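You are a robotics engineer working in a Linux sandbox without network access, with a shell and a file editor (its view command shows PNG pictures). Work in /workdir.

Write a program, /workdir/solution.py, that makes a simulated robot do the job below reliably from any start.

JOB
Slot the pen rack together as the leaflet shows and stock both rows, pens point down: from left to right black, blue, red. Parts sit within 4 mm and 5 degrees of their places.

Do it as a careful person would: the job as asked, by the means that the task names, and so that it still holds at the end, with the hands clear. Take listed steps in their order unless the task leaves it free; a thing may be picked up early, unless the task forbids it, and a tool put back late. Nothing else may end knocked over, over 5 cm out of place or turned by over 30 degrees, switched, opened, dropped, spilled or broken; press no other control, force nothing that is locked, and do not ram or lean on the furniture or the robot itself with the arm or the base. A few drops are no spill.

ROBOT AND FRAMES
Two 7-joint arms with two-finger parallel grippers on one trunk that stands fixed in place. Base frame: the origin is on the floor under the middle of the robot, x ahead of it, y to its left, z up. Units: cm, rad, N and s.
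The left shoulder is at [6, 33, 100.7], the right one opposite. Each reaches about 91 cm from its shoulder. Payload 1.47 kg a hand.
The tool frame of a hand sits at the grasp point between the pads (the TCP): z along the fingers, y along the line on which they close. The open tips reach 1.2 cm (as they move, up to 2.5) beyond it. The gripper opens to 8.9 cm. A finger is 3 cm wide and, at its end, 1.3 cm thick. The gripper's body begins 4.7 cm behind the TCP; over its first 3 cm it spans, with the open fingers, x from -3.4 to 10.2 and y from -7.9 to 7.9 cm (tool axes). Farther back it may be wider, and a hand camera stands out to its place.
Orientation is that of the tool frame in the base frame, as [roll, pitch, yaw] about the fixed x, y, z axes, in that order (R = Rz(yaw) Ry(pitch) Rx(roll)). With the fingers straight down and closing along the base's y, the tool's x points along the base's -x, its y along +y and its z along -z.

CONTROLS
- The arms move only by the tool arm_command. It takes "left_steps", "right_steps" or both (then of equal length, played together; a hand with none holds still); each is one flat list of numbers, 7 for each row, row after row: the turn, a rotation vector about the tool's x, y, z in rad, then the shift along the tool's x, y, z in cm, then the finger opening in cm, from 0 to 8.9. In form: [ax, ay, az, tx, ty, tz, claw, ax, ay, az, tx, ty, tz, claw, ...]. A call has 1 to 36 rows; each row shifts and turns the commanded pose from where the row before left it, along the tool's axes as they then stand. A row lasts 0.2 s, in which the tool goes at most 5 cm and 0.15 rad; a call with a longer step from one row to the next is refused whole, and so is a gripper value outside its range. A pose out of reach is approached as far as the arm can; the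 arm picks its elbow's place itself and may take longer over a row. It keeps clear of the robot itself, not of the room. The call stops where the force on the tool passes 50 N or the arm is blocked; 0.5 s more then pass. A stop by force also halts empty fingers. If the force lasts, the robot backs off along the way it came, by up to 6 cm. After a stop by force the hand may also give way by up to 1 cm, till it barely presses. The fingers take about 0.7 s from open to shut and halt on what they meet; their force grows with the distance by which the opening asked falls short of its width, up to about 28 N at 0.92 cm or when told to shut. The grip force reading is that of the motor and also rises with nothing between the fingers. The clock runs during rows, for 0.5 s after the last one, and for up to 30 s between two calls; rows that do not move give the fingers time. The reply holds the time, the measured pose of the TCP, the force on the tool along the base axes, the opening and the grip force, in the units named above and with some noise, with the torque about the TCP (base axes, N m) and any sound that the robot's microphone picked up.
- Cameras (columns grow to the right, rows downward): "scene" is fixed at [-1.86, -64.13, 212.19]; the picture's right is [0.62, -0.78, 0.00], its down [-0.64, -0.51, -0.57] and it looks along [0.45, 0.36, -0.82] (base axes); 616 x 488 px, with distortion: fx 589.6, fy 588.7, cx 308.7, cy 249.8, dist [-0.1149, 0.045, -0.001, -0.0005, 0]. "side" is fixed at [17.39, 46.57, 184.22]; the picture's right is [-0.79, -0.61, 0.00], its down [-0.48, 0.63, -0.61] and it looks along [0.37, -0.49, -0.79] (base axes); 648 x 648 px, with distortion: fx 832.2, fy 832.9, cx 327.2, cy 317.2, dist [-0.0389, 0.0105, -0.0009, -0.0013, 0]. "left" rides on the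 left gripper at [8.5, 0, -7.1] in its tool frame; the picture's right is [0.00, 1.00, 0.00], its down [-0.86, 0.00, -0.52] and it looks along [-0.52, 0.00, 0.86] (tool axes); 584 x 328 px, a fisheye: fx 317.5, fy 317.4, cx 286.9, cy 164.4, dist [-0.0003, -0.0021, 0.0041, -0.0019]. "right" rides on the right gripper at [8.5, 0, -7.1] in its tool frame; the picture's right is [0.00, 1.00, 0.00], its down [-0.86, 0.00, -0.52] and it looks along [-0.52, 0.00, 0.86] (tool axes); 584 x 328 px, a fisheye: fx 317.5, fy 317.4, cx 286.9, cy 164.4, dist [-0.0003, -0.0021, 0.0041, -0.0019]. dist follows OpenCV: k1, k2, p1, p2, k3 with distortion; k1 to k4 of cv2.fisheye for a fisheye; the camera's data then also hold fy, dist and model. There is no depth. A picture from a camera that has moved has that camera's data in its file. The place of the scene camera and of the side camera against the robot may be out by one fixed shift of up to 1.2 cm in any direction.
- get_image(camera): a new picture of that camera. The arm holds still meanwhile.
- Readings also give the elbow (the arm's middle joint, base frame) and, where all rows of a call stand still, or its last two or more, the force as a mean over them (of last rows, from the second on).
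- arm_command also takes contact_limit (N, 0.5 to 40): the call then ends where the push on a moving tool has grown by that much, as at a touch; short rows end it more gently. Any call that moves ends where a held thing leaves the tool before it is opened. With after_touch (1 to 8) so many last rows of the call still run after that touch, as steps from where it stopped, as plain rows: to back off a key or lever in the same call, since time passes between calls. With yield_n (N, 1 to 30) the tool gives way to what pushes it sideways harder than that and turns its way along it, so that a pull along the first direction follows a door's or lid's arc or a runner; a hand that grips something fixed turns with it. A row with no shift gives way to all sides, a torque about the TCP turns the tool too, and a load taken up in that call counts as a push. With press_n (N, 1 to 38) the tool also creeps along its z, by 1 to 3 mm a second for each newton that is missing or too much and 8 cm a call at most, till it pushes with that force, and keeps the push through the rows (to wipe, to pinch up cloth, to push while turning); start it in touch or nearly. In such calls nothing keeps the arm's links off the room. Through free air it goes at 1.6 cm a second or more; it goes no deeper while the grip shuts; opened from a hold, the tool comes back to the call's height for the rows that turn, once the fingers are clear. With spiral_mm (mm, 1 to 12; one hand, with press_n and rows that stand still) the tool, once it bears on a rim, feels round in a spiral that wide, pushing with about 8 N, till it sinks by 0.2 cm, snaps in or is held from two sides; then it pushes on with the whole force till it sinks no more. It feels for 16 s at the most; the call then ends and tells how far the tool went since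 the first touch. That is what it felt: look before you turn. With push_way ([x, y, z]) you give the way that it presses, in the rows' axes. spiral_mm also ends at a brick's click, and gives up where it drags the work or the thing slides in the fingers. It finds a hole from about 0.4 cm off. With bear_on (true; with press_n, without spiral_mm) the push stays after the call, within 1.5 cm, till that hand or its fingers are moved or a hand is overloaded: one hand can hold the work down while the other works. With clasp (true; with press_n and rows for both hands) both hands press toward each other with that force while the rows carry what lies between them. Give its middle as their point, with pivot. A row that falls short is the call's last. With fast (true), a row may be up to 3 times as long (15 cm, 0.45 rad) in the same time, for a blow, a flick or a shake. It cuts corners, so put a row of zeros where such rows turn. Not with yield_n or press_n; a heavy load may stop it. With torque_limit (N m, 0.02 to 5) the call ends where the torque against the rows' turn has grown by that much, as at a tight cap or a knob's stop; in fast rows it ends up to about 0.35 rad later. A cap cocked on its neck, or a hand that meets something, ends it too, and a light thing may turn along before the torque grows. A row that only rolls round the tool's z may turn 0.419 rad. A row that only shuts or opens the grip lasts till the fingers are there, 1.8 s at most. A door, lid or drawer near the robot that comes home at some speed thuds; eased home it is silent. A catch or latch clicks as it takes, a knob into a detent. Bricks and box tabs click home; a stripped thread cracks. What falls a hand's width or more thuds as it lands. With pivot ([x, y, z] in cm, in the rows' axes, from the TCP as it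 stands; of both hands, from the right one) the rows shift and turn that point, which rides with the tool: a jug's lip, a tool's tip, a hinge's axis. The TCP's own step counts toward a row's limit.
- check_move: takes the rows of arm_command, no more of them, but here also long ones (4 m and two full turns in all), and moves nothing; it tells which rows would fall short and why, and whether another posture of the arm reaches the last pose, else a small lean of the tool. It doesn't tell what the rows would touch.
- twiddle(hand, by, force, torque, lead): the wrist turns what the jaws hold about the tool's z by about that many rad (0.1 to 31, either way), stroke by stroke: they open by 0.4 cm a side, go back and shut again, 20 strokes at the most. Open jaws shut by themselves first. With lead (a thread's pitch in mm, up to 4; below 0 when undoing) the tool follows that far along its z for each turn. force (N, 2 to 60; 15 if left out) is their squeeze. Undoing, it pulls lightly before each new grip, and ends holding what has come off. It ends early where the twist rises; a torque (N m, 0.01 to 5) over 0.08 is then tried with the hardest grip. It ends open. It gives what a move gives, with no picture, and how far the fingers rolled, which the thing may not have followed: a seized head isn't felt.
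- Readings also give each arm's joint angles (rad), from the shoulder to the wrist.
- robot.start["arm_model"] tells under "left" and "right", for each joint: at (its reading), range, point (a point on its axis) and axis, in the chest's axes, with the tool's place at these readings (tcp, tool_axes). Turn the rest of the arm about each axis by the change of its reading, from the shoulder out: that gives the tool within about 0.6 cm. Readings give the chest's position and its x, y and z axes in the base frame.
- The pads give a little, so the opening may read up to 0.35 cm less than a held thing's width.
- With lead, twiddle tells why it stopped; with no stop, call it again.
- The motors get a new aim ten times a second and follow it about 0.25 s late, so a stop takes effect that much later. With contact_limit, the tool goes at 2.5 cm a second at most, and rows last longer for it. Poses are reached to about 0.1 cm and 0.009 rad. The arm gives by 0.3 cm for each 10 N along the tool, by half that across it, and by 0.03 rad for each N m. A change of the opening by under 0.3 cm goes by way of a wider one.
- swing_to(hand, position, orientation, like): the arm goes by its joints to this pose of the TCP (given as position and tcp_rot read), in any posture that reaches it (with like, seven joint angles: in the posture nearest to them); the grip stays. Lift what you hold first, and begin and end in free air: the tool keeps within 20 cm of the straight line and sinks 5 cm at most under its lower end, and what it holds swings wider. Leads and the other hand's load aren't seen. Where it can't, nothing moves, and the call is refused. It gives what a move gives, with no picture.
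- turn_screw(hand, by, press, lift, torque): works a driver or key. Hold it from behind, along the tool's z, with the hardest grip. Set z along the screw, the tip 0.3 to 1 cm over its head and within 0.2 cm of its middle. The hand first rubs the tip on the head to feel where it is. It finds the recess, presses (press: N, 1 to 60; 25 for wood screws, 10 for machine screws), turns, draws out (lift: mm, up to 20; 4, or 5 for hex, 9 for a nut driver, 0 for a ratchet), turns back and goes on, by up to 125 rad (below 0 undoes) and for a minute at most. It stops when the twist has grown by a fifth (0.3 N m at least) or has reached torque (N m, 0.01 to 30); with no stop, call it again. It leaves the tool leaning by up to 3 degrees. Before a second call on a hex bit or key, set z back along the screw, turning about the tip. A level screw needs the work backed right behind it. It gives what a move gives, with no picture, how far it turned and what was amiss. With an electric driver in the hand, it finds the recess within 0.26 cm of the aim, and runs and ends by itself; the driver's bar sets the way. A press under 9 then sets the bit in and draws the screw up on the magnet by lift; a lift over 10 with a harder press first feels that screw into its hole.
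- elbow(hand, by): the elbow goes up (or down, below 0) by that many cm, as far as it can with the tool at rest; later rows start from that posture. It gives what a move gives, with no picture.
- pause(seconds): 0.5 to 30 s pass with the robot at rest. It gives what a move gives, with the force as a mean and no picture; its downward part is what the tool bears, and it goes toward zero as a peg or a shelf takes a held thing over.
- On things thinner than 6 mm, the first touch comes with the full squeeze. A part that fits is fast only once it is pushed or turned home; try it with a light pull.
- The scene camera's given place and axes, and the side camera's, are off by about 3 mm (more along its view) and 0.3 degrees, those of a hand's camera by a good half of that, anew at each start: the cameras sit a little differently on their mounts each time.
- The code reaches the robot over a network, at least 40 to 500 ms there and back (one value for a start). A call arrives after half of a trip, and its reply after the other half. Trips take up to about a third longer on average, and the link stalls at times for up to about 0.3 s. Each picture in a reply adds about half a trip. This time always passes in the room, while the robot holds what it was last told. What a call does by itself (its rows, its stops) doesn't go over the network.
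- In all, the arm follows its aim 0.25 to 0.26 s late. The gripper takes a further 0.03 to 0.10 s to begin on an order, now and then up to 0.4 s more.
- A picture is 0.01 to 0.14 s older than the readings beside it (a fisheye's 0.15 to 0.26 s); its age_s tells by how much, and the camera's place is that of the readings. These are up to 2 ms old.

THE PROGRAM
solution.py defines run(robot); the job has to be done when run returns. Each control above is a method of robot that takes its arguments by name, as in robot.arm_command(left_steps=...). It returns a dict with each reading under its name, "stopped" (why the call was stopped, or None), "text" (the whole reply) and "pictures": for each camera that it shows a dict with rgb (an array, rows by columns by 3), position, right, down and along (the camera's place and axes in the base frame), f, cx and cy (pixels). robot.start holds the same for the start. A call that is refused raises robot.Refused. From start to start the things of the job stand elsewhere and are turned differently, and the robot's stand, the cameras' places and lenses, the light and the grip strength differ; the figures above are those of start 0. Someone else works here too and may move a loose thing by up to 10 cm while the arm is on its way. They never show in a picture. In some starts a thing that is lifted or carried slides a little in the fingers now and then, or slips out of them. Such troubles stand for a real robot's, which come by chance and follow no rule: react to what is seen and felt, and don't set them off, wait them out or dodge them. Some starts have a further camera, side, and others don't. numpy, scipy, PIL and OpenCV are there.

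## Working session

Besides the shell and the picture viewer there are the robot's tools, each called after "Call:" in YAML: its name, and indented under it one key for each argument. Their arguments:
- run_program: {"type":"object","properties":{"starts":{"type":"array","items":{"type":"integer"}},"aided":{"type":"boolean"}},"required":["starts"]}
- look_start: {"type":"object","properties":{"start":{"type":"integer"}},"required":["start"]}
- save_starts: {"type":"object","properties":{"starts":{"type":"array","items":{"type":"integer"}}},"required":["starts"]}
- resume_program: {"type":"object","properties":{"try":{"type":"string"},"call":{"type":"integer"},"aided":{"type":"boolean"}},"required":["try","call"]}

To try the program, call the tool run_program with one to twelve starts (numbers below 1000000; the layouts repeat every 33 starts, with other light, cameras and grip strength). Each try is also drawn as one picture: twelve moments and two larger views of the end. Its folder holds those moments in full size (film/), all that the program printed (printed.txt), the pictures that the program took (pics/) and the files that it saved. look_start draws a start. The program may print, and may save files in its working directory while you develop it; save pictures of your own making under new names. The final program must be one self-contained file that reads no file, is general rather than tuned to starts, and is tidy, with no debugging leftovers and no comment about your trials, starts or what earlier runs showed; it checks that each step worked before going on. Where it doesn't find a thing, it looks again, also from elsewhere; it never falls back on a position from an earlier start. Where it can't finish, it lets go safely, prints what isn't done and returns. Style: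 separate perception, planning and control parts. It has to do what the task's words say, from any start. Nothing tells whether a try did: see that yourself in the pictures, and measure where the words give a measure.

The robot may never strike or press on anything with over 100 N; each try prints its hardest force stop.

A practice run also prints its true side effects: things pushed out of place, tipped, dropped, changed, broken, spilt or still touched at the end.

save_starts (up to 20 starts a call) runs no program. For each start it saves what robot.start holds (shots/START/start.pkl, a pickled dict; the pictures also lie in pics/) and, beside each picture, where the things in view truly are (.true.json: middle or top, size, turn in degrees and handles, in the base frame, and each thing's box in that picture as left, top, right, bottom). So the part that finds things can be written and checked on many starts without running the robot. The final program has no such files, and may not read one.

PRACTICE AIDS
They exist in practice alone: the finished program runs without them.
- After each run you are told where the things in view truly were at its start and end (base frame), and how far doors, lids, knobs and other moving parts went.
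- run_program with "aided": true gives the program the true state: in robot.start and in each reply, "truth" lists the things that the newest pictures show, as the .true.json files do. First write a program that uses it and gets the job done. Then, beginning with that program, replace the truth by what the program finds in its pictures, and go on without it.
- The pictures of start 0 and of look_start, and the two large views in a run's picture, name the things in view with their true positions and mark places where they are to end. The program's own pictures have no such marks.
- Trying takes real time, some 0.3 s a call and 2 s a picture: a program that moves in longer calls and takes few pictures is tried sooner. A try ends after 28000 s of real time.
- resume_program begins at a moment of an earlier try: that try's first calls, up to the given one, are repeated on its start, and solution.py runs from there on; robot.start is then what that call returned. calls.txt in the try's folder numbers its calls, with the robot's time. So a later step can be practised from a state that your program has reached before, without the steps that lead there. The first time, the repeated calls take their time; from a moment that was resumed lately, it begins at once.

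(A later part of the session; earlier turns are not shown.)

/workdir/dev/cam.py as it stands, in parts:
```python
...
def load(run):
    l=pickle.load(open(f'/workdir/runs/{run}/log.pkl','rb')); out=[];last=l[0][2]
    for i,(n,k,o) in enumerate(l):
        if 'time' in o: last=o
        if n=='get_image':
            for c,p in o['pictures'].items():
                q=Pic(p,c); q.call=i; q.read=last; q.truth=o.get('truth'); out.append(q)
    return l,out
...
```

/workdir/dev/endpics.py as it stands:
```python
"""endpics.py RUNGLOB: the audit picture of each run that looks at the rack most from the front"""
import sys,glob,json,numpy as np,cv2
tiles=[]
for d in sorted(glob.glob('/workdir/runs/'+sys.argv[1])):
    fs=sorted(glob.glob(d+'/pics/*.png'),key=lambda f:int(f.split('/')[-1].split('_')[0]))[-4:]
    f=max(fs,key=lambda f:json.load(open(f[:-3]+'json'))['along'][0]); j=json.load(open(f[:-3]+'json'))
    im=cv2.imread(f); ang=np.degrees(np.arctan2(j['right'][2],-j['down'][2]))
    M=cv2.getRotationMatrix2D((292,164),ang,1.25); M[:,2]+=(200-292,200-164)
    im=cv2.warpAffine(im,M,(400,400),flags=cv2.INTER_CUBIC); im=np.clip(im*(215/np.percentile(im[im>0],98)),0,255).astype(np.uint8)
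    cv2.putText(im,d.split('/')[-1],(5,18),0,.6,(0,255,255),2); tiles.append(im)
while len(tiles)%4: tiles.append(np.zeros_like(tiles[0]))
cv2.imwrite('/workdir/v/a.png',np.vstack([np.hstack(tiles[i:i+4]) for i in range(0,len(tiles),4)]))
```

Call:
run_program:
  starts: [160,161,162,163,164,165,166,167,168,169,170,171]

```text
start 160: the program ran to its end; ended at 1044 s after 572 calls; force stops 0; side effects: none; picture: runs/037_start160/film.png
truly, at the start (base frame, cm): side panel middle [58.5, 37.1, 80.8], turned -25.0 degrees; hole plate middle [73.6, 8.9, 75.4], turned -100.0 degrees; side panel middle [62.6, 35.2, 80.8], turned 155.0 degrees; hole plate middle [79.8, 7.9, 75.4], turned -100.0 degrees; header panel middle [67.0, 33.2, 80.8], turned -115.0 degrees; click pen middle [54.0, -8.6, 81.7], turned -65.0 degrees; click pen middle [55.8, -12.3, 81.7], turned 5.0 degrees; click pen middle [57.5, -15.9, 81.7], turned 75.0 degrees; click pen middle [58.2, -6.3, 81.7], turned 145.0 degrees; click pen middle [60.0, -10.3, 81.7], turned -145.0 degrees; click pen middle [61.9, -14.1, 81.7], turned -75.0 degrees; arm sleeve pack middle [33.0, 80.0, 98.1], turned -6.0 degrees; arm sleeve pack middle [17.0, 80.0, 98.1], turned -1.0 degrees; pen block middle [57.9, -11.2, 76.5], turned -65.0 degrees; pen rack base middle [61.0, 12.0, 76.7], turned -90.0 degrees; plate rest middle [76.7, 8.4, 74.6], turned -100.0 degrees
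truly, at the end (base frame, cm): side panel middle [61.0, 18.6, 80.8], turned -90.0 degrees; hole plate middle [62.7, 12.0, 83.6], turned -90.0 degrees; side panel middle [61.0, 5.4, 80.8], turned -90.0 degrees; hole plate middle [57.1, 12.0, 80.2], turned -90.0 degrees; header panel middle [66.0, 12.0, 89.0], turned -90.0 degrees; click pen middle [63.1, 8.6, 85.5], turned -11.0 degrees; click pen middle [57.3, 15.5, 82.1], turned 9.0 degrees; click pen middle [62.5, 11.6, 85.5], turned -24.0 degrees; click pen middle [57.0, 12.2, 82.1], turned 150.0 degrees; click pen middle [57.4, 8.2, 82.1], turned 35.0 degrees; click pen middle [62.8, 15.4, 85.5], turned 142.0 degrees; arm sleeve pack middle [33.0, 80.0, 98.1], turned -6.0 degrees; panel holder middle [62.6, 35.2, 75.0], turned -115.0 degrees
Trouble: the side panel has left the left hand.
The rack is put together and stocked.

start 161: the program ran to its end; ended at 931 s after 537 calls; force stops 0; side effects: none; picture: runs/037_start161/film.png
truly, at the start (base frame, cm): side panel middle [60.9, 23.3, 80.8], turned 20.0 degrees; hole plate middle [80.1, 2.4, 75.4], turned -104.0 degrees; side panel middle [65.2, 24.9, 80.8], turned -160.0 degrees; hole plate middle [86.1, 0.9, 75.4], turned -104.0 degrees; header panel middle [69.7, 26.5, 80.8], turned -70.0 degrees; click pen middle [70.4, -20.7, 81.7], turned -109.0 degrees; click pen middle [69.2, -24.6, 81.7], turned -39.0 degrees; click pen middle [67.8, -28.5, 81.7], turned 31.0 degrees; click pen middle [75.0, -22.0, 81.7], turned 101.0 degrees; click pen middle [73.5, -26.1, 81.7], turned 171.0 degrees; click pen middle [72.2, -30.2, 81.7], turned -119.0 degrees; arm sleeve pack middle [37.9, 65.0, 97.6]; arm sleeve pack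 middle [22.0, 65.0, 98.1], turned -1.0 degrees; date bag middle [36.0, 65.6, 65.4], turned 3.0 degrees; pen rack base middle [66.0, -3.0, 76.7], turned -90.0 degrees; pen block middle [71.4, -25.3, 76.5], turned -109.0 degrees
truly, at the end (base frame, cm): side panel middle [66.0, -9.6, 80.8], turned -90.0 degrees; hole plate middle [67.7, -3.0, 83.6], turned -90.0 degrees; side panel middle [66.0, 3.6, 80.8], turned -90.0 degrees; hole plate middle [62.0, -3.0, 80.2], turned -90.0 degrees; header panel middle [71.1, -3.0, 89.0], turned -90.0 degrees; click pen middle [68.1, -7.0, 85.5], turned -41.0 degrees; click pen middle [67.7, 0.4, 85.5], turned -4.0 degrees; click pen middle [68.0, -3.3, 85.5], turned -25.0 degrees; click pen middle [62.3, -3.2, 82.1], turned 105.0 degrees; click pen middle [61.8, -6.5, 82.1], turned 161.0 degrees; click pen middle [62.2, 0.2, 82.1], turned -130.0 degrees; arm sleeve pack middle [37.8, 65.0, 97.6]; arm sleeve pack middle [22.0, 65.0, 98.1], turned -1.0 degrees; arm sleeve pack middle [6.0, 65.0, 98.1], turned 4.0 degrees
The rack is put together and stocked.

start 162: the program ran to its end; ended at 916 s after 512 calls; force stops 0; side effects: none; picture: runs/037_start162/film.png
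truly, at the start (base frame, cm): side panel middle [53.6, 24.8, 80.8], turned -2.0 degrees; hole plate middle [74.3, 2.1, 75.4], turned -86.0 degrees; side panel middle [58.1, 24.6, 80.8], turned 178.0 degrees; hole plate middle [80.5, 2.6, 75.4], turned -86.0 degrees; header panel middle [62.9, 24.4, 80.8], turned -92.0 degrees; click pen middle [59.2, -17.0, 81.7], turned -60.0 degrees; click pen middle [61.4, -20.5, 81.7], turned 10.0 degrees; click pen middle [63.4, -24.0, 81.7], turned 80.0 degrees; click pen middle [63.2, -14.4, 81.7], turned 150.0 degrees; click pen middle [65.3, -18.2, 81.7], turned -140.0 degrees; click pen middle [67.6, -21.8, 81.7], turned -70.0 degrees; panel holder middle [58.1, 24.6, 75.0], turned -92.0 degrees; pen rack base middle [61.0, 2.0, 76.7], turned -90.0 degrees
truly, at the end (base frame, cm): side panel middle [60.9, -4.6, 80.8], turned -90.0 degrees; hole plate middle [62.6, 2.0, 83.6], turned -90.0 degrees; side panel middle [60.9, 8.6, 80.8], turned -90.0 degrees; hole plate middle [57.0, 1.9, 80.2], turned -90.0 degrees; header panel middle [65.9, 2.1, 89.0], turned -90.0 degrees; click pen middle [62.9, -1.8, 85.5], turned -14.0 degrees; click pen middle [57.2, 5.6, 82.1], turned 8.0 degrees; click pen middle [63.0, 1.7, 85.5], turned -24.0 degrees; click pen middle [57.1, 1.7, 82.1], turned 150.0 degrees; click pen middle [57.3, -1.8, 82.1], turned 55.0 degrees; click pen middle [62.8, 5.4, 85.5], turned 142.0 degrees; arm sleeve pack middle [33.0, 70.0, 98.1], turned -6.0 degrees; arm sleeve pack middle [17.0, 70.0, 98.1], turned -1.0 degrees; panel holder middle [58.1, 24.6, 75.0], turned -92.0 degrees
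The rack is put together and stocked.

start 163: the program ran to its end; ended at 979 s after 524 calls; force stops 0; side effects: none; picture: runs/037_start163/film.png
truly, at the start (base frame, cm): side panel middle [67.5, 30.5, 80.8], turned -27.0 degrees; hole plate middle [74.8, -4.6, 75.4], turned -95.0 degrees; side panel middle [71.6, 28.5, 80.8], turned 153.0 degrees; hole plate middle [81.0, -5.1, 75.4], turned -95.0 degrees; header panel middle [75.9, 26.3, 80.8], turned -117.0 degrees; click pen middle [57.7, -20.2, 81.7], turned -85.0 degrees; click pen middle [58.2, -24.2, 81.7], turned -15.0 degrees; click pen middle [58.5, -28.3, 81.7], turned 55.0 degrees; click pen middle [62.4, -19.5, 81.7], turned 125.0 degrees; click pen middle [62.7, -23.8, 81.7], turned -165.0 degrees; click pen middle [63.2, -28.1, 81.7], turned -95.0 degrees; arm sleeve pack middle [33.0, 70.0, 98.1], turned -6.0 degrees; arm sleeve pack middle [17.0, 70.0, 98.1], turned -1.0 degrees; date bag middle [31.0, 70.6, 65.4], turned 3.0 degrees
truly, at the end (base frame, cm): side panel middle [61.0, -4.6, 80.8], turned -90.0 degrees; hole plate middle [62.7, 2.0, 83.6], turned -90.0 degrees; side panel middle [61.0, 8.6, 80.8], turned -90.0 degrees; hole plate middle [57.1, 2.0, 80.2], turned -90.0 degrees; header panel middle [66.1, 2.0, 89.0], turned -90.0 degrees; click pen middle [63.1, -1.9, 85.5], turned -14.0 degrees; click pen middle [57.0, 5.8, 82.1], turned -36.0 degrees; click pen middle [63.1, 1.7, 85.5], turned -24.0 degrees; click pen middle [57.0, 2.0, 82.1], turned 150.0 degrees; click pen middle [57.4, -1.6, 82.1], turned 55.0 degrees; click pen middle [62.9, 5.5, 85.5], turned 143.0 degrees; arm sleeve pack middle [33.0, 70.0, 98.1], turned -6.0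 degrees; pen block middle [60.6, -24.1, 76.5], turned -86.0 degrees
The rack is put together and stocked.

start 164: the program ran to its end; ended at 894 s after 516 calls; force stops 0; side effects: none; picture: runs/037_start164/film.png
truly, at the start (base frame, cm): side panel middle [58.2, 20.0, 80.8], turned -10.0 degrees; hole plate middle [75.3, -5.1, 75.4], turned -96.0 degrees; side panel middle [62.7, 19.2, 80.8], turned 170.0 degrees; hole plate middle [81.5, -5.7, 75.4], turned -96.0 degrees; header panel middle [67.5, 18.4, 80.8], turned -100.0 degrees; click pen middle [52.1, -24.3, 81.7], turned -76.0 degrees; click pen middle [53.2, -28.2, 81.7], turned -6.0 degrees; click pen middle [54.1, -32.2, 81.7], turned 64.0 degrees; click pen middle [56.6, -22.9, 81.7], turned 134.0 degrees; click pen middle [57.6, -27.1, 81.7], turned -156.0 degrees; click pen middle [58.8, -31.3, 81.7], turned -86.0 degrees; arm sleeve pack middle [33.0, 60.0, 98.1], turned -6.0 degrees; arm sleeve pack middle [17.0, 60.0, 98.1], turned -1.0 degrees; date bag middle [31.0, 60.6, 65.4], turned 3.0 degrees
truly, at the end (base frame, cm): side panel middle [60.9, -14.6, 80.8], turned -90.0 degrees; hole plate middle [62.6, -8.1, 83.6], turned -90.0 degrees; side panel middle [60.9, -1.4, 80.8], turned -90.0 degrees; hole plate middle [56.9, -8.0, 80.2], turned -90.0 degrees; header panel middle [65.9, -8.0, 89.0], turned -90.0 degrees; click pen middle [57.2, -12.0, 82.1], turned -76.0 degrees; click pen middle [57.3, -4.6, 82.1], turned 39.0 degrees; click pen middle [57.1, -7.7, 82.1], turned 64.0 degrees; click pen middle [62.8, -8.3, 85.5], turned -150.0 degrees; click pen middle [62.7, -12.0, 85.5], turned -156.0 degrees; click pen middle [62.2, -4.7, 85.5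], turned 148.0 degrees; arm sleeve pack middle [33.0, 60.0, 98.1], turned -6.0 degrees; arm sleeve pack middle [17.0, 60.0, 98.1], turned -1.0 degrees; pen block middle [55.4, -27.6, 76.5], turned -77.0 degrees
The rack is put together and stocked.

start 165: the program ran to its end; ended at 984 s after 514 calls; force stops 0; side effects: none; picture: runs/037_start165/film.png
truly, at the start (base frame, cm): side panel middle [63.3, 18.5, 80.8], turned -18.0 degrees; hole plate middle [78.7, -13.7, 75.4], turned -98.0 degrees; side panel middle [67.6, 17.2, 80.8], turned 162.0 degrees; hole plate middle [84.8, -14.5, 75.4], turned -98.0 degrees; header panel middle [72.2, 15.7, 80.8], turned -108.0 degrees; click pen middle [61.3, -31.6, 81.7], turned -59.0 degrees; click pen middle [63.5, -35.1, 81.7], turned 11.0 degrees; click pen middle [65.6, -38.6, 81.7], turned 81.0 degrees; click pen middle [65.2, -29.0, 81.7], turned 151.0 degrees; click pen middle [67.4, -32.7, 81.7], turned -139.0 degrees; click pen middle [69.7, -36.4, 81.7], turned -69.0 degrees; panel holder middle [67.6, 17.2, 75.0], turned -108.0 degrees; pen rack base middle [66.0, -8.0, 76.7], turned -90.0 degrees; arm sleeve pack middle [38.0, 60.0, 98.1], turned -6.0 degrees
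truly, at the end (base frame, cm): side panel middle [65.9, -14.6, 80.8], turned -90.0 degrees; hole plate middle [67.6, -8.1, 83.6], turned -90.0 degrees; side panel middle [65.9, -1.4, 80.8], turned -90.0 degrees; hole plate middle [62.0, -8.0, 80.2], turned -90.0 degrees; header panel middle [70.9, -8.0, 89.0], turned -90.0 degrees; click pen middle [67.7, -11.9, 85.5], turned -29.0 degrees; click pen middle [62.4, -4.7, 82.1], turned 1.0 degrees; click pen middle [67.8, -8.2, 85.5], turned -24.0 degrees; click pen middle [61.8, -8.0, 82.1], turned 150.0 degrees; click pen middle [62.1, -11.6, 82.1], turned 55.0 degrees; click pen middle [67.8, -4.9, 85.5], turned -119.0 degrees; arm sleeve pack middle [38.0, 60.0, 98.1], turned -6.0 degrees; arm sleeve pack middle [22.0, 60.0, 98.1], turned -1.0 degrees; pen block middle [65.2, -33.9, 76.5], turned -59.0 degrees
The rack is put together and stocked.

start 166: the program ran to its end; ended at 1046 s after 525 calls; force stops 0; side effects: none; picture: runs/037_start166/film.png
truly, at the start (base frame, cm): side panel middle [57.1, 26.6, 80.8], turned 0.0 degrees; hole plate middle [72.9, -3.1, 75.4], turned -94.0 degrees; side panel middle [61.6, 26.6, 80.8], turned -180.0 degrees; hole plate middle [79.1, -3.5, 75.4], turned -94.0 degrees; header panel middle [66.5, 26.6, 80.8], turned -90.0 degrees; click pen middle [57.8, -13.7, 81.7], turned -115.0 degrees; click pen middle [56.2, -17.5, 81.7], turned -45.0 degrees; click pen middle [54.5, -21.1, 81.7], turned 25.0 degrees; click pen middle [62.2, -15.5, 81.7], turned 95.0 degrees; click pen middle [60.3, -19.4, 81.7], turned 165.0 degrees; click pen middle [58.6, -23.3, 81.7], turned -125.0 degrees; panel holder middle [61.6, 26.6, 75.0],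 turned -90.0 degrees; pen rack base middle [61.0, 2.0, 76.7], turned -90.0 degrees
truly, at the end (base frame, cm): side panel middle [60.9, -4.6, 80.8], turned -90.0 degrees; hole plate middle [62.6, 2.0, 83.6], turned -90.0 degrees; side panel middle [61.0, 8.6, 80.8], turned -90.0 degrees; hole plate middle [57.0, 2.0, 80.2], turned -90.0 degrees; header panel middle [66.0, 2.0, 89.0], turned -90.0 degrees; click pen middle [57.0, -1.9, 82.1], turned -135.0 degrees; click pen middle [57.4, 5.3, 82.1], turned -51.0 degrees; click pen middle [62.9, 1.7, 85.5], turned -39.0 degrees; click pen middle [57.4, 1.6, 82.1], turned -43.0 degrees; click pen middle [62.9, -1.7, 85.5], turned 84.0 degrees; click pen middle [62.5, 5.4, 85.5], turned 144.0 degrees; panel holder middle [61.6, 26.6, 75.0], turned -90.0 degrees
The rack is put together and stocked.

start 167: the program ran to its end; ended at 1178 s after 647 calls; force stops 0; side effects: none; picture: runs/037_start167/film.png
truly, at the start (base frame, cm): side panel middle [65.6, 23.8, 80.8], turned -2.0 degrees; hole plate middle [74.5, -0.9, 75.4], turned -96.0 degrees; side panel middle [70.1, 23.6, 80.8], turned 178.0 degrees; hole plate middle [80.6, -1.5, 75.4], turned -96.0 degrees; header panel middle [74.9, 23.4, 80.8], turned -92.0 degrees; click pen middle [58.0, -19.0, 81.7], turned -118.0 degrees; click pen middle [56.2, -22.7, 81.7], turned -48.0 degrees; click pen middle [54.2, -26.3, 81.7], turned 22.0 degrees; click pen middle [62.3, -21.1, 81.7], turned 92.0 degrees; click pen middle [60.2, -24.9, 81.7], turned 162.0 degrees; click pen middle [58.3, -28.7, 81.7], turned -128.0 degrees; arm sleeve pack middle [33.0, 70.0, 98.1], turned -6.0 degrees; arm sleeve pack middle [17.0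, 70.0, 98.1], turned -1.0 degrees; pen block middle [58.2, -23.8, 76.5], turned -118.0 degrees; date bag middle [31.0, 70.6, 65.4], turned 3.0 degrees; pen rack base middle [61.0, 2.0, 76.7], turned -90.0 degrees
truly, at the end (base frame, cm): side panel middle [60.9, -4.6, 80.8], turned -90.0 degrees; hole plate middle [62.6, 2.0, 83.6], turned -90.0 degrees; side panel middle [60.9, 8.6, 80.8], turned -90.0 degrees; hole plate middle [57.0, 2.0, 80.2], turned -90.0 degrees; header panel middle [66.0, 2.0, 89.0], turned -90.0 degrees; click pen middle [57.1, -1.8, 82.1], turned 150.0 degrees; click pen middle [56.8, 5.3, 82.1], turned -45.0 degrees; click pen middle [62.8, 1.8, 85.5], turned -29.0 degrees; click pen middle [57.4, 2.2, 82.1], turned -15.0 degrees; click pen middle [62.3, -1.8, 85.5], turned 79.0 degrees; click pen middle [62.6, 5.8, 85.5], turned 156.0 degrees; arm sleeve pack middle [33.0, 70.0, 98.1], turned -6.0 degrees; arm sleeve pack middle [17.0, 70.0, 98.1], turned -1.0 degrees; pen block middle [58.0, -23.7, 76.5], turned -118.0 degrees
Trouble: the hole plate has left the right hand.
Trouble: the pen has left the left hand.
The rack is put together and stocked.

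start 168: the program ran to its end; ended at 1042 s after 539 calls; force stops 0; side effects: none; picture: runs/037_start168/film.png
truly, at the start (base frame, cm): side panel middle [59.8, 19.1, 80.8], turned -8.0 degrees; hole plate middle [75.3, -7.1, 75.4], turned -83.0 degrees; side panel middle [64.2, 18.5, 80.8], turned 172.0 degrees; hole plate middle [81.5, -6.3, 75.4], turned -83.0 degrees; header panel middle [69.0, 17.8, 80.8], turned -98.0 degrees; click pen middle [63.4, -22.2, 81.7], turned -70.0 degrees; click pen middle [64.9, -26.0, 81.7], turned 0.0 degrees; click pen middle [66.2, -29.8, 81.7], turned 70.0 degrees; click pen middle [67.8, -20.3, 81.7], turned 140.0 degrees; click pen middle [69.2, -24.4, 81.7], turned -150.0 degrees; click pen middle [70.7, -28.4, 81.7], turned -80.0 degrees; panel holder middle [64.2, 18.5, 75.0], turned -98.0 degrees; pen rack base middle [61.0, -3.0, 76.7], turned -90.0 degrees
truly, at the end (base frame, cm): side panel middle [61.0, -9.6, 80.8], turned -90.0 degrees; hole plate middle [62.6, -3.0, 83.6], turned -89.0 degrees; side panel middle [60.9, 3.6, 80.8], turned -90.0 degrees; hole plate middle [57.0, -3.1, 80.2], turned -89.0 degrees; header panel middle [66.0, -3.0, 89.0], turned -89.0 degrees; click pen middle [62.9, -6.9, 85.5], turned -27.0 degrees; click pen middle [62.8, 0.6, 85.5], turned 37.0 degrees; click pen middle [62.4, -3.2, 85.5], turned 65.0 degrees; click pen middle [57.0, -2.8, 82.1], turned 120.0 degrees; click pen middle [57.3, -7.0, 82.1], turned -95.0 degrees; click pen middle [57.3, 0.2, 82.1], turned -85.0 degrees; arm sleeve pack middle [33.0, 65.0, 98.1], turned -6.0 degrees; arm sleeve pack middle [17.0, 65.0, 98.1], turned -1.0 degrees
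The rack is put together and stocked.

start 169: the program ran to its end; ended at 1062 s after 584 calls; force stops 0; side effects: none; picture: runs/037_start169/film.png
truly, at the start (base frame, cm): side panel middle [60.6, 28.5, 80.8], turned 19.0 degrees; hole plate middle [81.5, 1.0, 75.4], turned -71.0 degrees; side panel middle [64.8, 30.0, 80.8], turned -161.0 degrees; hole plate middle [87.4, 3.0, 75.4], turned -71.0 degrees; header panel middle [69.4, 31.5, 80.8], turned -71.0 degrees; click pen middle [63.5, -11.6, 81.7], turned -100.0 degrees; click pen middle [63.0, -15.7, 81.7], turned -30.0 degrees; click pen middle [62.3, -19.7, 81.7], turned 40.0 degrees; click pen middle [68.2, -12.2, 81.7], turned 110.0 degrees; click pen middle [67.5, -16.4, 81.7], turned -180.0 degrees; click pen middle [66.9, -20.7, 81.7], turned -110.0 degrees; arm sleeve pack middle [38.0, 75.0, 98.1], turned -6.0 degrees; arm sleeve pack middle [22.0, 75.0, 98.1], turned -1.0 degrees; arm sleeve pack middle [6.0, 75.0, 98.1], turned 4.0 degrees; date bag middle [36.0, 75.6, 65.4], turned 3.0 degrees
truly, at the end (base frame, cm): side panel middle [66.0, 0.4, 80.8], turned -90.0 degrees; hole plate middle [62.1, 7.0, 80.2], turned -90.0 degrees; side panel middle [66.0, 13.6, 80.8], turned -90.0 degrees; hole plate middle [67.7, 7.0, 83.6], turned -90.0 degrees; header panel middle [71.0, 7.1, 89.0], turned -90.0 degrees; click pen middle [68.1, 3.6, 85.5], turned -1.0 degrees; click pen middle [62.4, 10.2, 82.1], turned -56.0 degrees; click pen middle [67.5, 6.7, 85.5], turned -11.0 degrees; click pen middle [62.3, 6.8, 82.1], turned 118.0 degrees; click pen middle [62.5, 3.1, 82.1], turned 5.0 degrees; click pen middle [67.5, 10.7, 85.5], turned 159.0 degrees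; arm sleeve pack middle [38.0, 75.0, 98.1], turned -6.0 degrees; arm sleeve pack middle [22.0, 75.0, 98.1], turned -1.0 degrees; panel holder middle [64.8, 30.0, 75.0], turned -71.0 degrees
The rack is put together and stocked.

start 170: the program ran to its end; ended at 946 s after 555 calls; force stops 0; side effects: none; picture: runs/037_start170/film.png
truly, at the start (base frame, cm): side panel middle [61.4, 35.1, 80.8], turned 8.0 degrees; hole plate middle [82.8, 17.7, 75.4], turned -76.0 degrees; side panel middle [65.9, 35.7, 80.8], turned -172.0 degrees; hole plate middle [88.8, 19.3, 75.4], turned -76.0 degrees; header panel middle [70.7, 36.4, 80.8], turned -82.0 degrees; click pen middle [61.1, -1.8, 81.7], turned -98.0 degrees; click pen middle [60.7, -5.9, 81.7], turned -28.0 degrees; click pen middle [60.0, -9.9, 81.7], turned 42.0 degrees; click pen middle [65.8, -2.3, 81.7], turned 112.0 degrees; click pen middle [65.2, -6.6, 81.7], turned -178.0 degrees; click pen middle [64.7, -10.8, 81.7], turned -108.0 degrees; panel holder middle [65.9, 35.7, 75.0], turned -82.0 degrees; pen rack base middle [66.0, 12.0, 76.7], turned -90.0 degrees
truly, at the end (base frame, cm): side panel middle [66.0, 5.4, 80.8], turned -89.0 degrees; hole plate middle [62.0, 11.9, 80.2], turned -89.0 degrees; side panel middle [65.8, 18.6, 80.8], turned -89.0 degrees; hole plate middle [67.6, 12.0, 83.6], turned -89.0 degrees; header panel middle [70.9, 12.1, 89.0], turned -89.0 degrees; click pen middle [68.0, 8.0, 85.5], turned -28.0 degrees; click pen middle [62.3, 15.2, 82.1], turned -34.0 degrees; click pen middle [68.0, 11.7, 85.5], turned -11.0 degrees; click pen middle [61.6, 11.6, 82.1], turned 180.0 degrees; click pen middle [61.7, 8.1, 82.1], turned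 145.0 degrees; click pen middle [67.7, 15.3, 85.5], turned 169.0 degrees; arm sleeve pack middle [38.0, 80.0, 98.1], turned -6.0 degrees; arm sleeve pack middle [22.0, 80.0, 98.1], turned -1.0 degrees; panel holder middle [65.9, 35.7, 75.0], turned -82.0 degrees
The rack is put together and stocked.

start 171: the program ran to its end; ended at 1018 s after 580 calls; force stops 0; side effects: none; picture: runs/037_start171/film.png
truly, at the start (base frame, cm): side panel middle [63.8, 31.0, 80.8], turned -20.0 degrees; hole plate middle [79.6, -3.4, 75.4], turned -90.0 degrees; side panel middle [68.0, 29.5, 80.8], turned 160.0 degrees; hole plate middle [85.8, -3.4, 75.4], turned -90.0 degrees; header panel middle [72.6, 27.9, 80.8], turned -110.0 degrees; click pen middle [66.0, -7.4, 81.7], turned -101.0 degrees; click pen middle [65.4, -11.4, 81.7], turned -31.0 degrees; click pen middle [64.6, -15.4, 81.7], turned 39.0 degrees; click pen middle [70.7, -8.0, 81.7], turned 109.0 degrees; click pen middle [69.9, -12.2, 81.7], turned 179.0 degrees; click pen middle [69.2, -16.5, 81.7], turned -111.0 degrees; panel holder middle [68.0, 29.5, 75.0], turned -110.0 degrees; pen block middle [67.6, -11.8, 76.5], turned -101.0 degrees; pen rack base middle [66.0, 7.0, 76.7], turned -90.0 degrees
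truly, at the end (base frame, cm): side panel middle [66.0, 13.6, 80.8], turned -90.0 degrees; hole plate middle [67.7, 6.9, 83.6], turned -90.0 degrees; side panel middle [65.9, 0.4, 80.8], turned -90.0 degrees; hole plate middle [62.0, 7.0, 80.2], turned -90.0 degrees; header panel middle [71.0, 7.0, 89.0], turned -91.0 degrees; click pen middle [62.3, 3.0, 82.1], turned -82.0 degrees; click pen middle [62.3, 10.2, 82.1], turned -92.0 degrees; click pen middle [67.9, 6.9, 85.5], turned -19.0 degrees; click pen middle [62.0, 7.1, 82.1], turned 105.0 degrees; click pen middle [67.9, 3.3, 85.5], turned 85.0 degrees; click pen middle [67.3, 10.4, 85.5], turned 142.0 degrees; arm sleeve pack middle [38.0, 75.0, 98.1], turned -6.0 degrees
The rack is put together and stocked.
```

```bash
cd /workdir; python3 dev/endpics.py '037*'; ls runs/037_start160; cmp solution.py runs/037_start160/solution.py && echo same; grep -c . runs/037_start160/calls.txt; sed -n 1,5p runs/037_start160/calls.txt | cut -c1-250; grep -il "leant" runs/037_start*/*.txt; python3 - <<'EOF'
import numpy as np
# true end middles as printed for 160..171: base x, base y, five rack parts, six pens
T={160:((61,12),[(61.0,18.6,80.8),(62.7,12.0,83.6),(61.0,5.4,80.8),(57.1,12.0,80.2),(66.0,12.0,89.0)],[(63.1,8.6),(57.3,15.5),(62.5,11.6),(57.0,12.2),(57.4,8.2),(62.8,15.4)]),
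161:((66,-3),[(66.0,-9.6,80.8),(67.7,-3.0,83.6),(66.0,3.6,80.8),(62.0,-3.0,80.2),(71.1,-3.0,89.0)],[(68.1,-7.0),(67.7,0.4),(68.0,-3.3),(62.3,-3.2),(61.8,-6.5),(62.2,0.2)]),
162:((61,2),[(60.9,-4.6,80.8),(62.6,2.0,83.6),(60.9,8.6,80.8),(57.0,1.9,80.2),(65.9,2.1,89.0)],[(62.9,-1.8),(57.2,5.6),(63.0,1.7),(57.1,1.7),(57.3,-1.8),(62.8,5.4)]),
163:((61,2),[(61.0,-4.6,80.8),(62.7,2.0,83.6),(61.0,8.6,80.8),(57.1,2.0,80.2),(66.1,2.0,89.0)],[(63.1,-1.9),(57.0,5.8),(63.1,1.7),(57.0,2.0),(57.4,-1.6),(62.9,5.5)]),
164:((61,-8),[(60.9,-14.6,80.8),(62.6,-8.1,83.6),(60.9,-1.4,80.8),(56.9,-8.0,80.2),(65.9,-8.0,89.0)],[(57.2,-12.0),(57.3,-4.6),(57.1,-7.7),(62.8,-8.3),(62.7,-12.0),(62.2,-4.7)]),
165:((66,-8),[(65.9,-14.6,80.8),(67.6,-8.1,83.6),(65.9,-1.4,80.8),(62.0,-8.0,80.2),(70.9,-8.0,89.0)],[(67.7,-11.9),(62.4,-4.7),(67.8,-8.2),(61.8,-8.0),(62.1,-11.6),(67.8,-4.9)]),
166:((61,2),[(60.9,-4.6,80.8),(62.6,2.0,83.6),(61.0,8.6,80.8),(57.0,2.0,80.2),(66.0,2.0,89.0)],[(57.0,-1.9),(57.4,5.3),(62.9,1.7),(57.4,1.6),(62.9,-1.7),(62.5,5.4)]),
167:((61,2),[(60.9,-4.6,80.8),(62.6,2.0,83.6),(60.9,8.6,80.8),(57.0,2.0,80.2),(66.0,2.0,89.0)],[(57.1,-1.8),(56.8,5.3),(62.8,1.8),(57.4,2.2),(62.3,-1.8),(62.6,5.8)]),
168:((61,-3),[(61.0,-9.6,80.8),(62.6,-3.0,83.6),(60.9,3.6,80.8),(57.0,-3.1,80.2),(66.0,-3.0,89.0)],[(62.9,-6.9),(62.8,0.6),(62.4,-3.2),(57.0,-2.8),(57.3,-7.0),(57.3,0.2)]),
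169:((66,7),[(66.0,0.4,80.8),(62.1,7.0,80.2),(66.0,13.6,80.8),(67.7,7.0,83.6),(71.0,7.1,89.0)],[(68.1,3.6),(62.4,10.2),(67.5,6.7),(62.3,6.8),(62.5,3.1),(67.5,10.7)]),
170:((66,12),[(66.0,5.4,80.8),(62.0,11.9,80.2),(65.8,18.6,80.8),(67.6,12.0,83.6),(70.9,12.1,89.0)],[(68.0,8.0),(62.3,15.2),(68.0,11.7),(61.6,11.6),(61.7,8.1),(67.7,15.3)]),
171:((66,7),[(66.0,13.6,80.8),(67.7,6.9,83.6),(65.9,0.4,80.8),(62.0,7.0,80.2),(71.0,7.0,89.0)],[(62.3,3.0),(62.3,10.2),(67.9,6.9),(62.0,7.1),(67.9,3.3),(67.3,10.4)])}
parts=np.array([(0,6.61,80.8),(0,-6.61,80.8),(-3.95,0,80.23),(1.65,0,83.65),(5.04,0,89.05)]); holes=np.array([(x,y) for x in(-3.95,1.65) for y in(3.6,0,-3.6)]); A=[]
for s,(b,P,Q) in T.items():
    p=[np.linalg.norm(parts+[*b,0]-x,axis=1).min() for x in P]; q=[np.linalg.norm(holes+b-x,axis=1).min() for x in Q]; A+=q
    print(s,'parts max %.1f mm'%(10*max(p)),'pens',np.round(10*np.array(q),1))
A=np.array(A); print((A>0.4).sum(),'of',len(A),'over 4 mm; max',A.max())
EOF
```

```text
calls.txt
film
film.png
pics
printed.txt
solution.py
same
572
1 3.5 s arm_command
2 7.3 s swing_to
3 10.3 s arm_command
4 14.9 s swing_to
5 15.1 s check_move
160 parts max 0.7 mm pens [4.9 2.7 4.3 2.1 4.  2.5]
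161 parts max 0.8 mm pens [6.  2.1 4.6 3.2 2.7 4.3]
162 parts max 1.8 mm pens [3.2 1.5 4.6 3.  3.2 2.5]
163 parts max 0.8 mm pens [5.4 2.1 5.4 0.5 3.5 2.7]
164 parts max 1.5 mm pens [4.3 3.2 3.  3.4 4.  5.4]
165 parts max 1.5 mm pens [3.  4.6 2.5 2.5 0.5 5.2]
166 parts max 1.0 mm pens [3.  4.6 3.9 5.3 2.7 2.5]
167 parts max 1.0 mm pens [2.1 3.9 2.5 4.  4.  2.1]
168 parts max 1.2 mm pens [3.9 1.5 3.2 2.1 4.7 4.7]
169 parts max 1.2 mm pens [4.9 5.3 3.4 3.2 5.4 1.8]
170 parts max 2.0 mm pens [5.3 4.7 4.6 6.  4.6 3. ]
171 parts max 1.2 mm pens [4.7 4.7 2.7 1.1 2.7 4. ]
31 of 72 over 4 mm; max 0.6020797289396118
```

View /workdir/v/a.png

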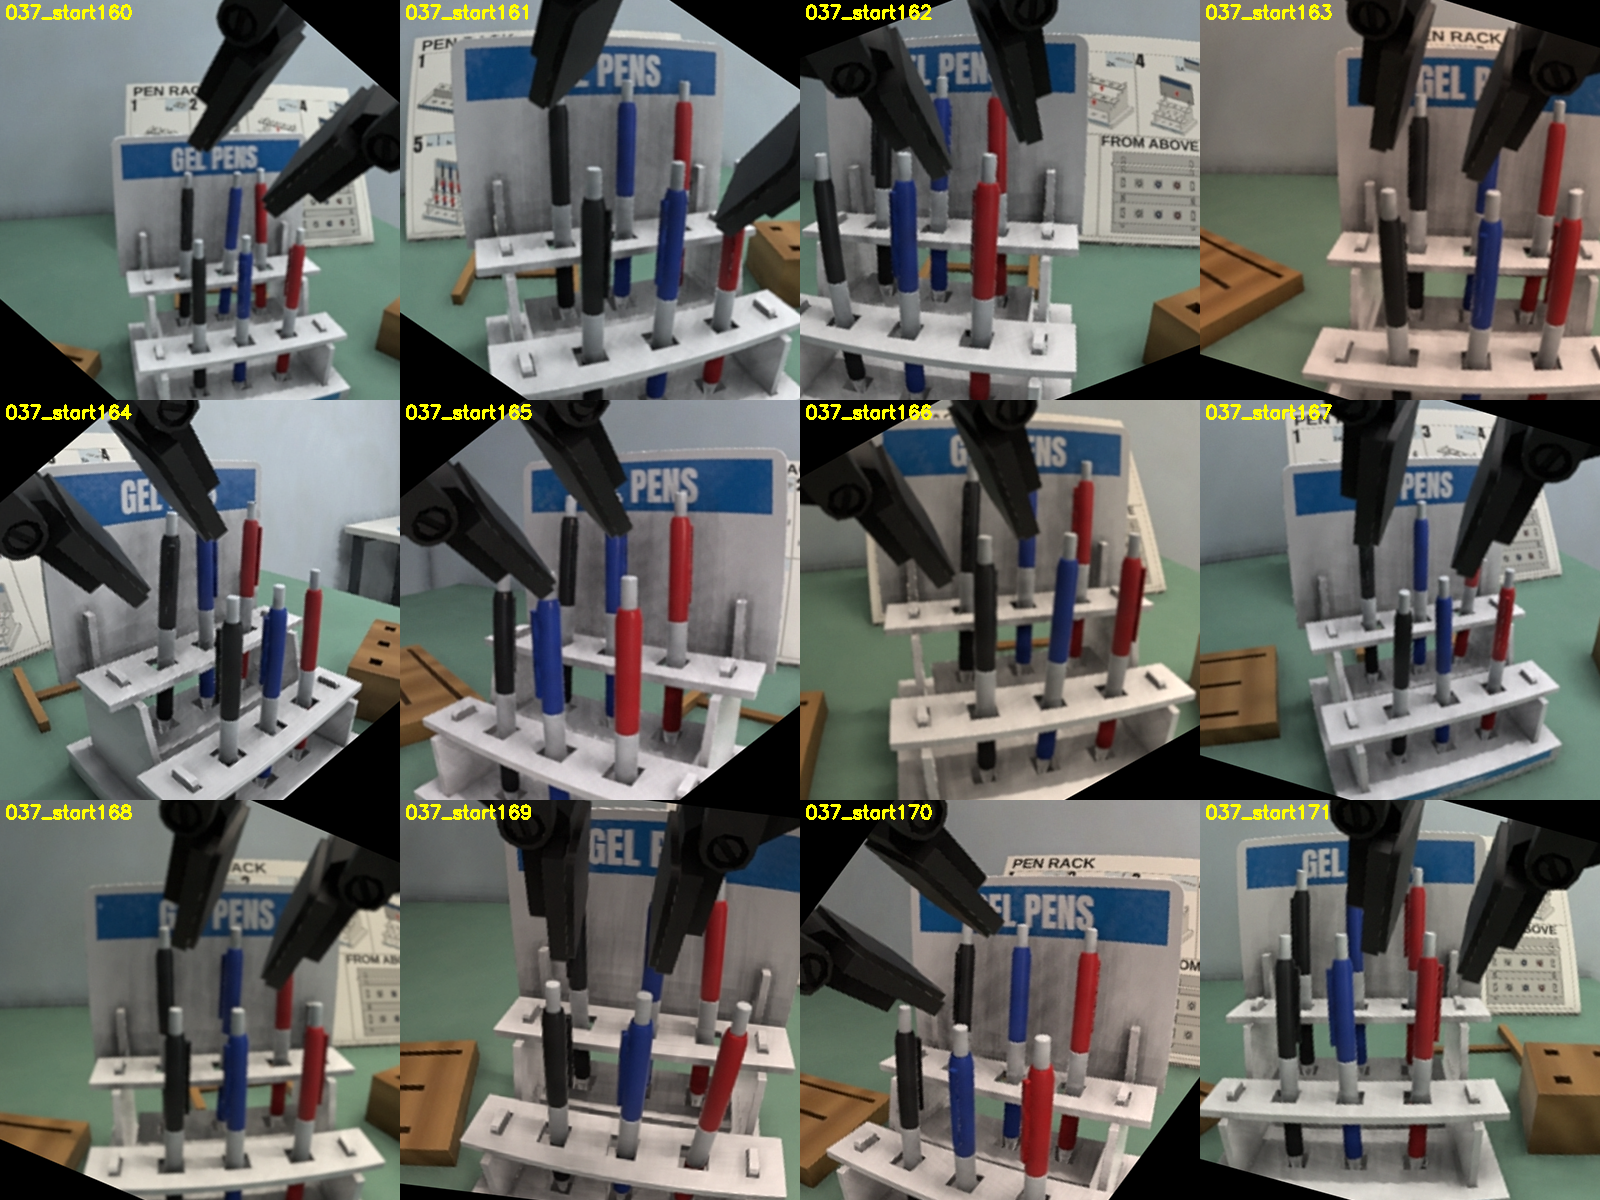

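View /workdir/start0/pics/000_side.png

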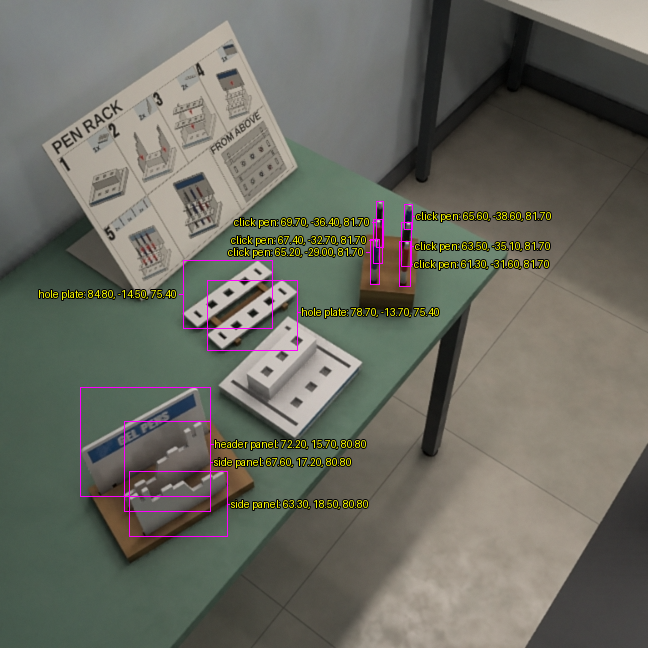

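```bash
cd /workdir; ls v | tr '\n' ' '; echo; ls dev | tr '\n' ' '; echo; python3 - <<'EOF'
import json,glob
f=sorted(glob.glob('/workdir/shots/0/pics/*.true.json')); print(f)
d=json.load(open(f[-1])); 
for t in (d if isinstance(d,list) else d.get('things',d)): print(str(t)[:260])
EOF
```

```text
a.png all_scene.png b.png bases.pkl c.png cases_019_start13.pkl cases_019_start4.pkl d.png leaf0.png mount1.pkl parts0.png s2.png scenes0.png scenes1.png scenes2.png summ.txt x7.png x8.png x9.png 
armerr.py audit.py audit2.py build.py c1.py c2.py cam.py case.py cases.py collect.py dims.py dims2.py drift.py drop.py dry.py dump_shear.py e1.py e2.py e3.py e_drop.py e_drops.py e_rescue.py e_touch.py elbows.py endpics.py endstate.py f1.py f2.py g1.py g2.py g3.py g4.py g5.py geometry0.py harness.py kin.py lib0.py load.py m1.py misfits.py mont.py p1.py p2.py pecks.py penerr.py penhist.py pics.py probe1.py q1.py q2.py r1.py r2.py replay.py rp.py s1.py s2.py s3.py shapes0.py shear.py shear2.py shear_case.py short.py slides.py smoke.py study.py study2.py study3.py study4.py summ.py t1.py t2.py t3.py t4.py tail.py track.py truthat.py vision0.py x1.py x10.py x2.py x3.py x4.py x5.py x6.py x7.py x8.py x9.py 
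['/workdir/shots/0/pics/000_left.true.json', '/workdir/shots/0/pics/000_right.true.json', '/workdir/shots/0/pics/000_scene.true.json', '/workdir/shots/0/pics/000_side.true.json']
{'name': 'side panel', 'centre': [63.3, 18.5, 80.8], 'size': [0.5, 12.9, 12.4], 'yaw': -18.0, 'tilt': 0, 'foot_top_z': [74.6, 87.0], 'box': [129, 471, 227, 536]}
{'name': 'hole plate', 'centre': [78.7, -13.7, 75.4], 'size': [16.6, 3.8, 0.5], 'yaw': -98.0, 'tilt': 0, 'foot_top_z': [75.2, 75.7], 'box': [207, 280, 297, 350]}
{'name': 'side panel', 'centre': [67.6, 17.2, 80.8], 'size': [0.5, 12.9, 12.4], 'yaw': 162.0, 'tilt': 0, 'foot_top_z': [74.6, 87.0], 'box': [124, 421, 210, 511]}
{'name': 'hole plate', 'centre': [84.8, -14.5, 75.4], 'size': [16.6, 3.8, 0.5], 'yaw': -98.0, 'tilt': 0, 'foot_top_z': [75.2, 75.7], 'box': [183, 260, 272, 328]}
{'name': 'header panel', 'centre': [72.2, 15.7, 80.8], 'size': [17.6, 0.5, 12.5], 'yaw': -108.0, 'tilt': 3, 'foot_top_z': [74.6, 87.1], 'box': [80, 387, 210, 496]}
{'name': 'click pen', 'centre': [61.3, -31.6, 81.7], 'size': [1.3, 1.1, 14.2], 'yaw': -59.0, 'tilt': 0, 'foot_top_z': [74.6, 88.8], 'box': [399, 241, 410, 286]}
{'name': 'click pen', 'centre': [63.5, -35.1, 81.7], 'size': [1.3, 1.1, 14.2], 'yaw': 11.0, 'tilt': 0, 'foot_top_z': [74.6, 88.8], 'box': [401, 222, 411, 266]}
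{'name': 'click pen', 'centre': [65.6, -38.6, 81.7], 'size': [1.3, 1.1, 14.2], 'yaw': 81.0, 'tilt': 0, 'foot_top_z': [74.6, 88.8], 'box': [404, 204, 412, 229]}
{'name': 'click pen', 'centre': [65.2, -29.0, 81.7], 'size': [1.3, 1.1, 14.2], 'yaw': 151.0, 'tilt': 0, 'foot_top_z': [74.6, 88.8], 'box': [370, 239, 379, 284]}
{'name': 'click pen', 'centre': [67.4, -32.7, 81.7], 'size': [1.3, 1.1, 14.2], 'yaw': -139.0, 'tilt': 0, 'foot_top_z': [74.6, 88.8], 'box': [373, 219, 382, 263]}
{'name': 'click pen', 'centre': [69.7, -36.4, 81.7], 'size': [1.3, 1.1, 14.2], 'yaw': -69.0, 'tilt': 0, 'foot_top_z': [74.6, 88.8], 'box': [376, 201, 383, 247]}
{'name': 'arm sleeve pack', 'centre': [38.0, 60.0, 98.1], 'size': [14.1, 23.3, 2.2], 'yaw': -6.0, 'tilt': 0, 'foot_top_z': [97.0, 99.2]}
{'name': 'arm sleeve pack', 'centre': [22.0, 60.0, 98.1], 'size': [14.0, 23.2, 2.2], 'yaw': -1.0, 'tilt': 0, 'foot_top_z': [97.0, 99.2]}
{'name': 'date bag', 'centre': [36.0, 60.6, 65.4], 'size': [22.9, 24.4, 4.8], 'yaw': 3.0, 'tilt': 0, 'foot_top_z': [63.0, 67.8]}
```

```bash
cd /workdir; cat dev/penhist.py | head -40; grep -E "\] home|HOME.*pen|SEATED.*pen" runs/036_start139/notes.txt | cut -c1-200 | sed -n 6,60p; python3 - <<'EOF'
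import json,glob,numpy as np
# does the reported middle of a pen include its clip?
rows=[]
for f in glob.glob('/workdir/shots/*/pics/000_scene.true.json'):
    d=json.load(open(f)); d=d if isinstance(d,list) else d['things']
    b=[t for t in d if t['name']=='pen block']; P=[t for t in d if t['name']=='click pen']
    if not b or len(P)<6: continue
    b=b[0]; a=np.radians(b['yaw']+90); R=np.array([[np.cos(a),-np.sin(a)],[np.sin(a),np.cos(a)]])
    H=np.array([(x,y) for x in(-2.4,2.4) for y in(4.2,0,-4.2)])@R.T+b['centre'][:2]
    for t in P:
        o=np.array(t['centre'][:2])-H[np.linalg.norm(H-t['centre'][:2],axis=1).argmin()]; y=np.radians(t['yaw'])
        rows.append((o@[np.cos(y),np.sin(y)],o@[-np.sin(y),np.cos(y)]))
print(len(rows),np.mean(rows,0),np.std(rows,0))
EOF
```

```text
"""penhist.py RUNGLOB: history of each seated pen's true offset and tilt"""
import pickle,glob,sys,re,numpy as np,gc
for d in sorted(sum((glob.glob('/workdir/runs/'+g) for g in sys.argv[1:]),[])):
    try: L=pickle.load(open(d+'/log.pkl','rb'))
    except Exception: continue
    b=None; P={}
    N=open(d+'/notes.txt').read().split('\n')
    seated=[(int(l[1:].split()[0]),l.split('SEATED ')[1]) for l in N if 'SEATED' in l and 'pen' in l]
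    for i,(n,k,o) in enumerate(L):
        if not o.get('pictures'): continue
        T=o.get('truth',[])
        b=next((t for t in T if t['name']=='pen rack base'),b)
        if b is None: continue
        a=np.radians(b['yaw']+90); R=np.array([[np.cos(a),-np.sin(a)],[np.sin(a),np.cos(a)]])
        for t in T:
            if t['name']!='click pen': continue
            p=(np.array(t['centre'][:2])-b['centre'][:2])@R
            for x,z,row in ((1.65,85.5,'back'),(-3.95,82.1,'front')):
                for y,c in ((3.6,'black'),(0,'blue'),(-3.6,'red')):
                    if abs(t['centre'][2]-z)<.3 and np.hypot(p[0]-x,p[1]-y)<1.7:
                        h=P.setdefault(f'{c} pen of the {row} row',[]); e=(round(p[0]-x,1),round(p[1]-y,1),t['tilt'])
                        if not h or abs(h[-1][1][2]-e[2])>1 or np.hypot(h[-1][1][0]-e[0],h[-1][1][1]-e[1])>.25: h.append((i,e))
    print(d.split('/')[-1])
    for c,name in seated:
        homes=[l.split('home ')[1][:60] for l in N if ' home ' in l and c-8<int(l[1:].split()[0])<=c]
        print('  ',c,name[:22],len(homes),' '.join(f'{i}:{e[0]:+.1f},{e[1]:+.1f}/{e[2]}' for i,e in P.get(name,[])),'|',homes[-1] if homes else '')
    del L; gc.collect()
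[304 535s] home 2.5 [ 0.14  0.01 -0.   -0.11 -0.55  0.06] [-0.3  0.1  0.5]
[307 540s] SEATED red pen of the back row
[309 540s] HOME red pen of the back row True [-0.    0.03  0.13] [ 1.96  0.75 -0.  ]
[340 604s] home 2.5 [ 0.06  0.08 -0.    0.43 -0.03 -0.12] [0.4 0.1 0.9]
[343 609s] SEATED blue pen of the back row
[345 609s] HOME blue pen of the back row True [ 0.47 -0.32  0.03] [ 0.91 -0.57  0.  ]
[377 673s] home 2.5 [-0.03  0.1  -0.06  0.46  0.14 -0.08] [ 0.5 -0.3  0.2]
[380 678s] SEATED black pen of the back row
[382 678s] HOME black pen of the back row True [ 0.31 -0.24  0.09] [ 1.34 -0.07  0.  ]
[423 781s] home 2.5 [ 0.02 -0.09  0.01  0.23  0.02 -0.12] [-0.3  0.5 -0.1]
[426 787s] SEATED blue pen of the front row
[428 787s] HOME blue pen of the front row True [ 0.03 -0.22  0.06] [-0.29  2.38 -0.  ]
[463 869s] home 2.5 [ 0.03 -0.15  0.03 -0.26  0.08  0.35] [-0.5 -0.1  0.7]
[466 874s] SEATED red pen of the front row
[468 874s] HOME red pen of the front row True [-0.01 -0.25 -0.05] [ 0.8   1.76 -0.  ]
[499 930s] home 2.5 [ 0.04  0.02 -0.03 -0.1  -0.1   0.16] [-0.4 -0.1  0.8]
[502 935s] SEATED black pen of the front row
[504 935s] HOME black pen of the front row True [ 0.02  0.01 -0.02] [ 2.53  2.13 -0.  ]
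[522 993s] HOME red pen of the front row True [ 0.1  -0.14 -0.01] [ 1.2   1.38 -0.  ]
[522 993s] HOME blue pen of the front row True [-0.1  -0.14 -0.05] [ 1.26  3.8  -0.  ]
[522 993s] HOME black pen of the front row True [ 0.06  0.01 -0.01] [ 2.53  1.86 -0.  ]
[522 993s] HOME red pen of the back row True [ 0.13 -0.02  0.03] [ 2.51  1.56 -0.  ]
[522 993s] HOME blue pen of the back row True [0.13 0.06 0.01] [ 3.13  1.68 -0.  ]
[522 993s] HOME black pen of the back row True [0.1  0.04 0.01] [ 3.2   1.65 -0.  ]
30 [0.14070601 0.01560472] [0.04800578 0.03817414]
```

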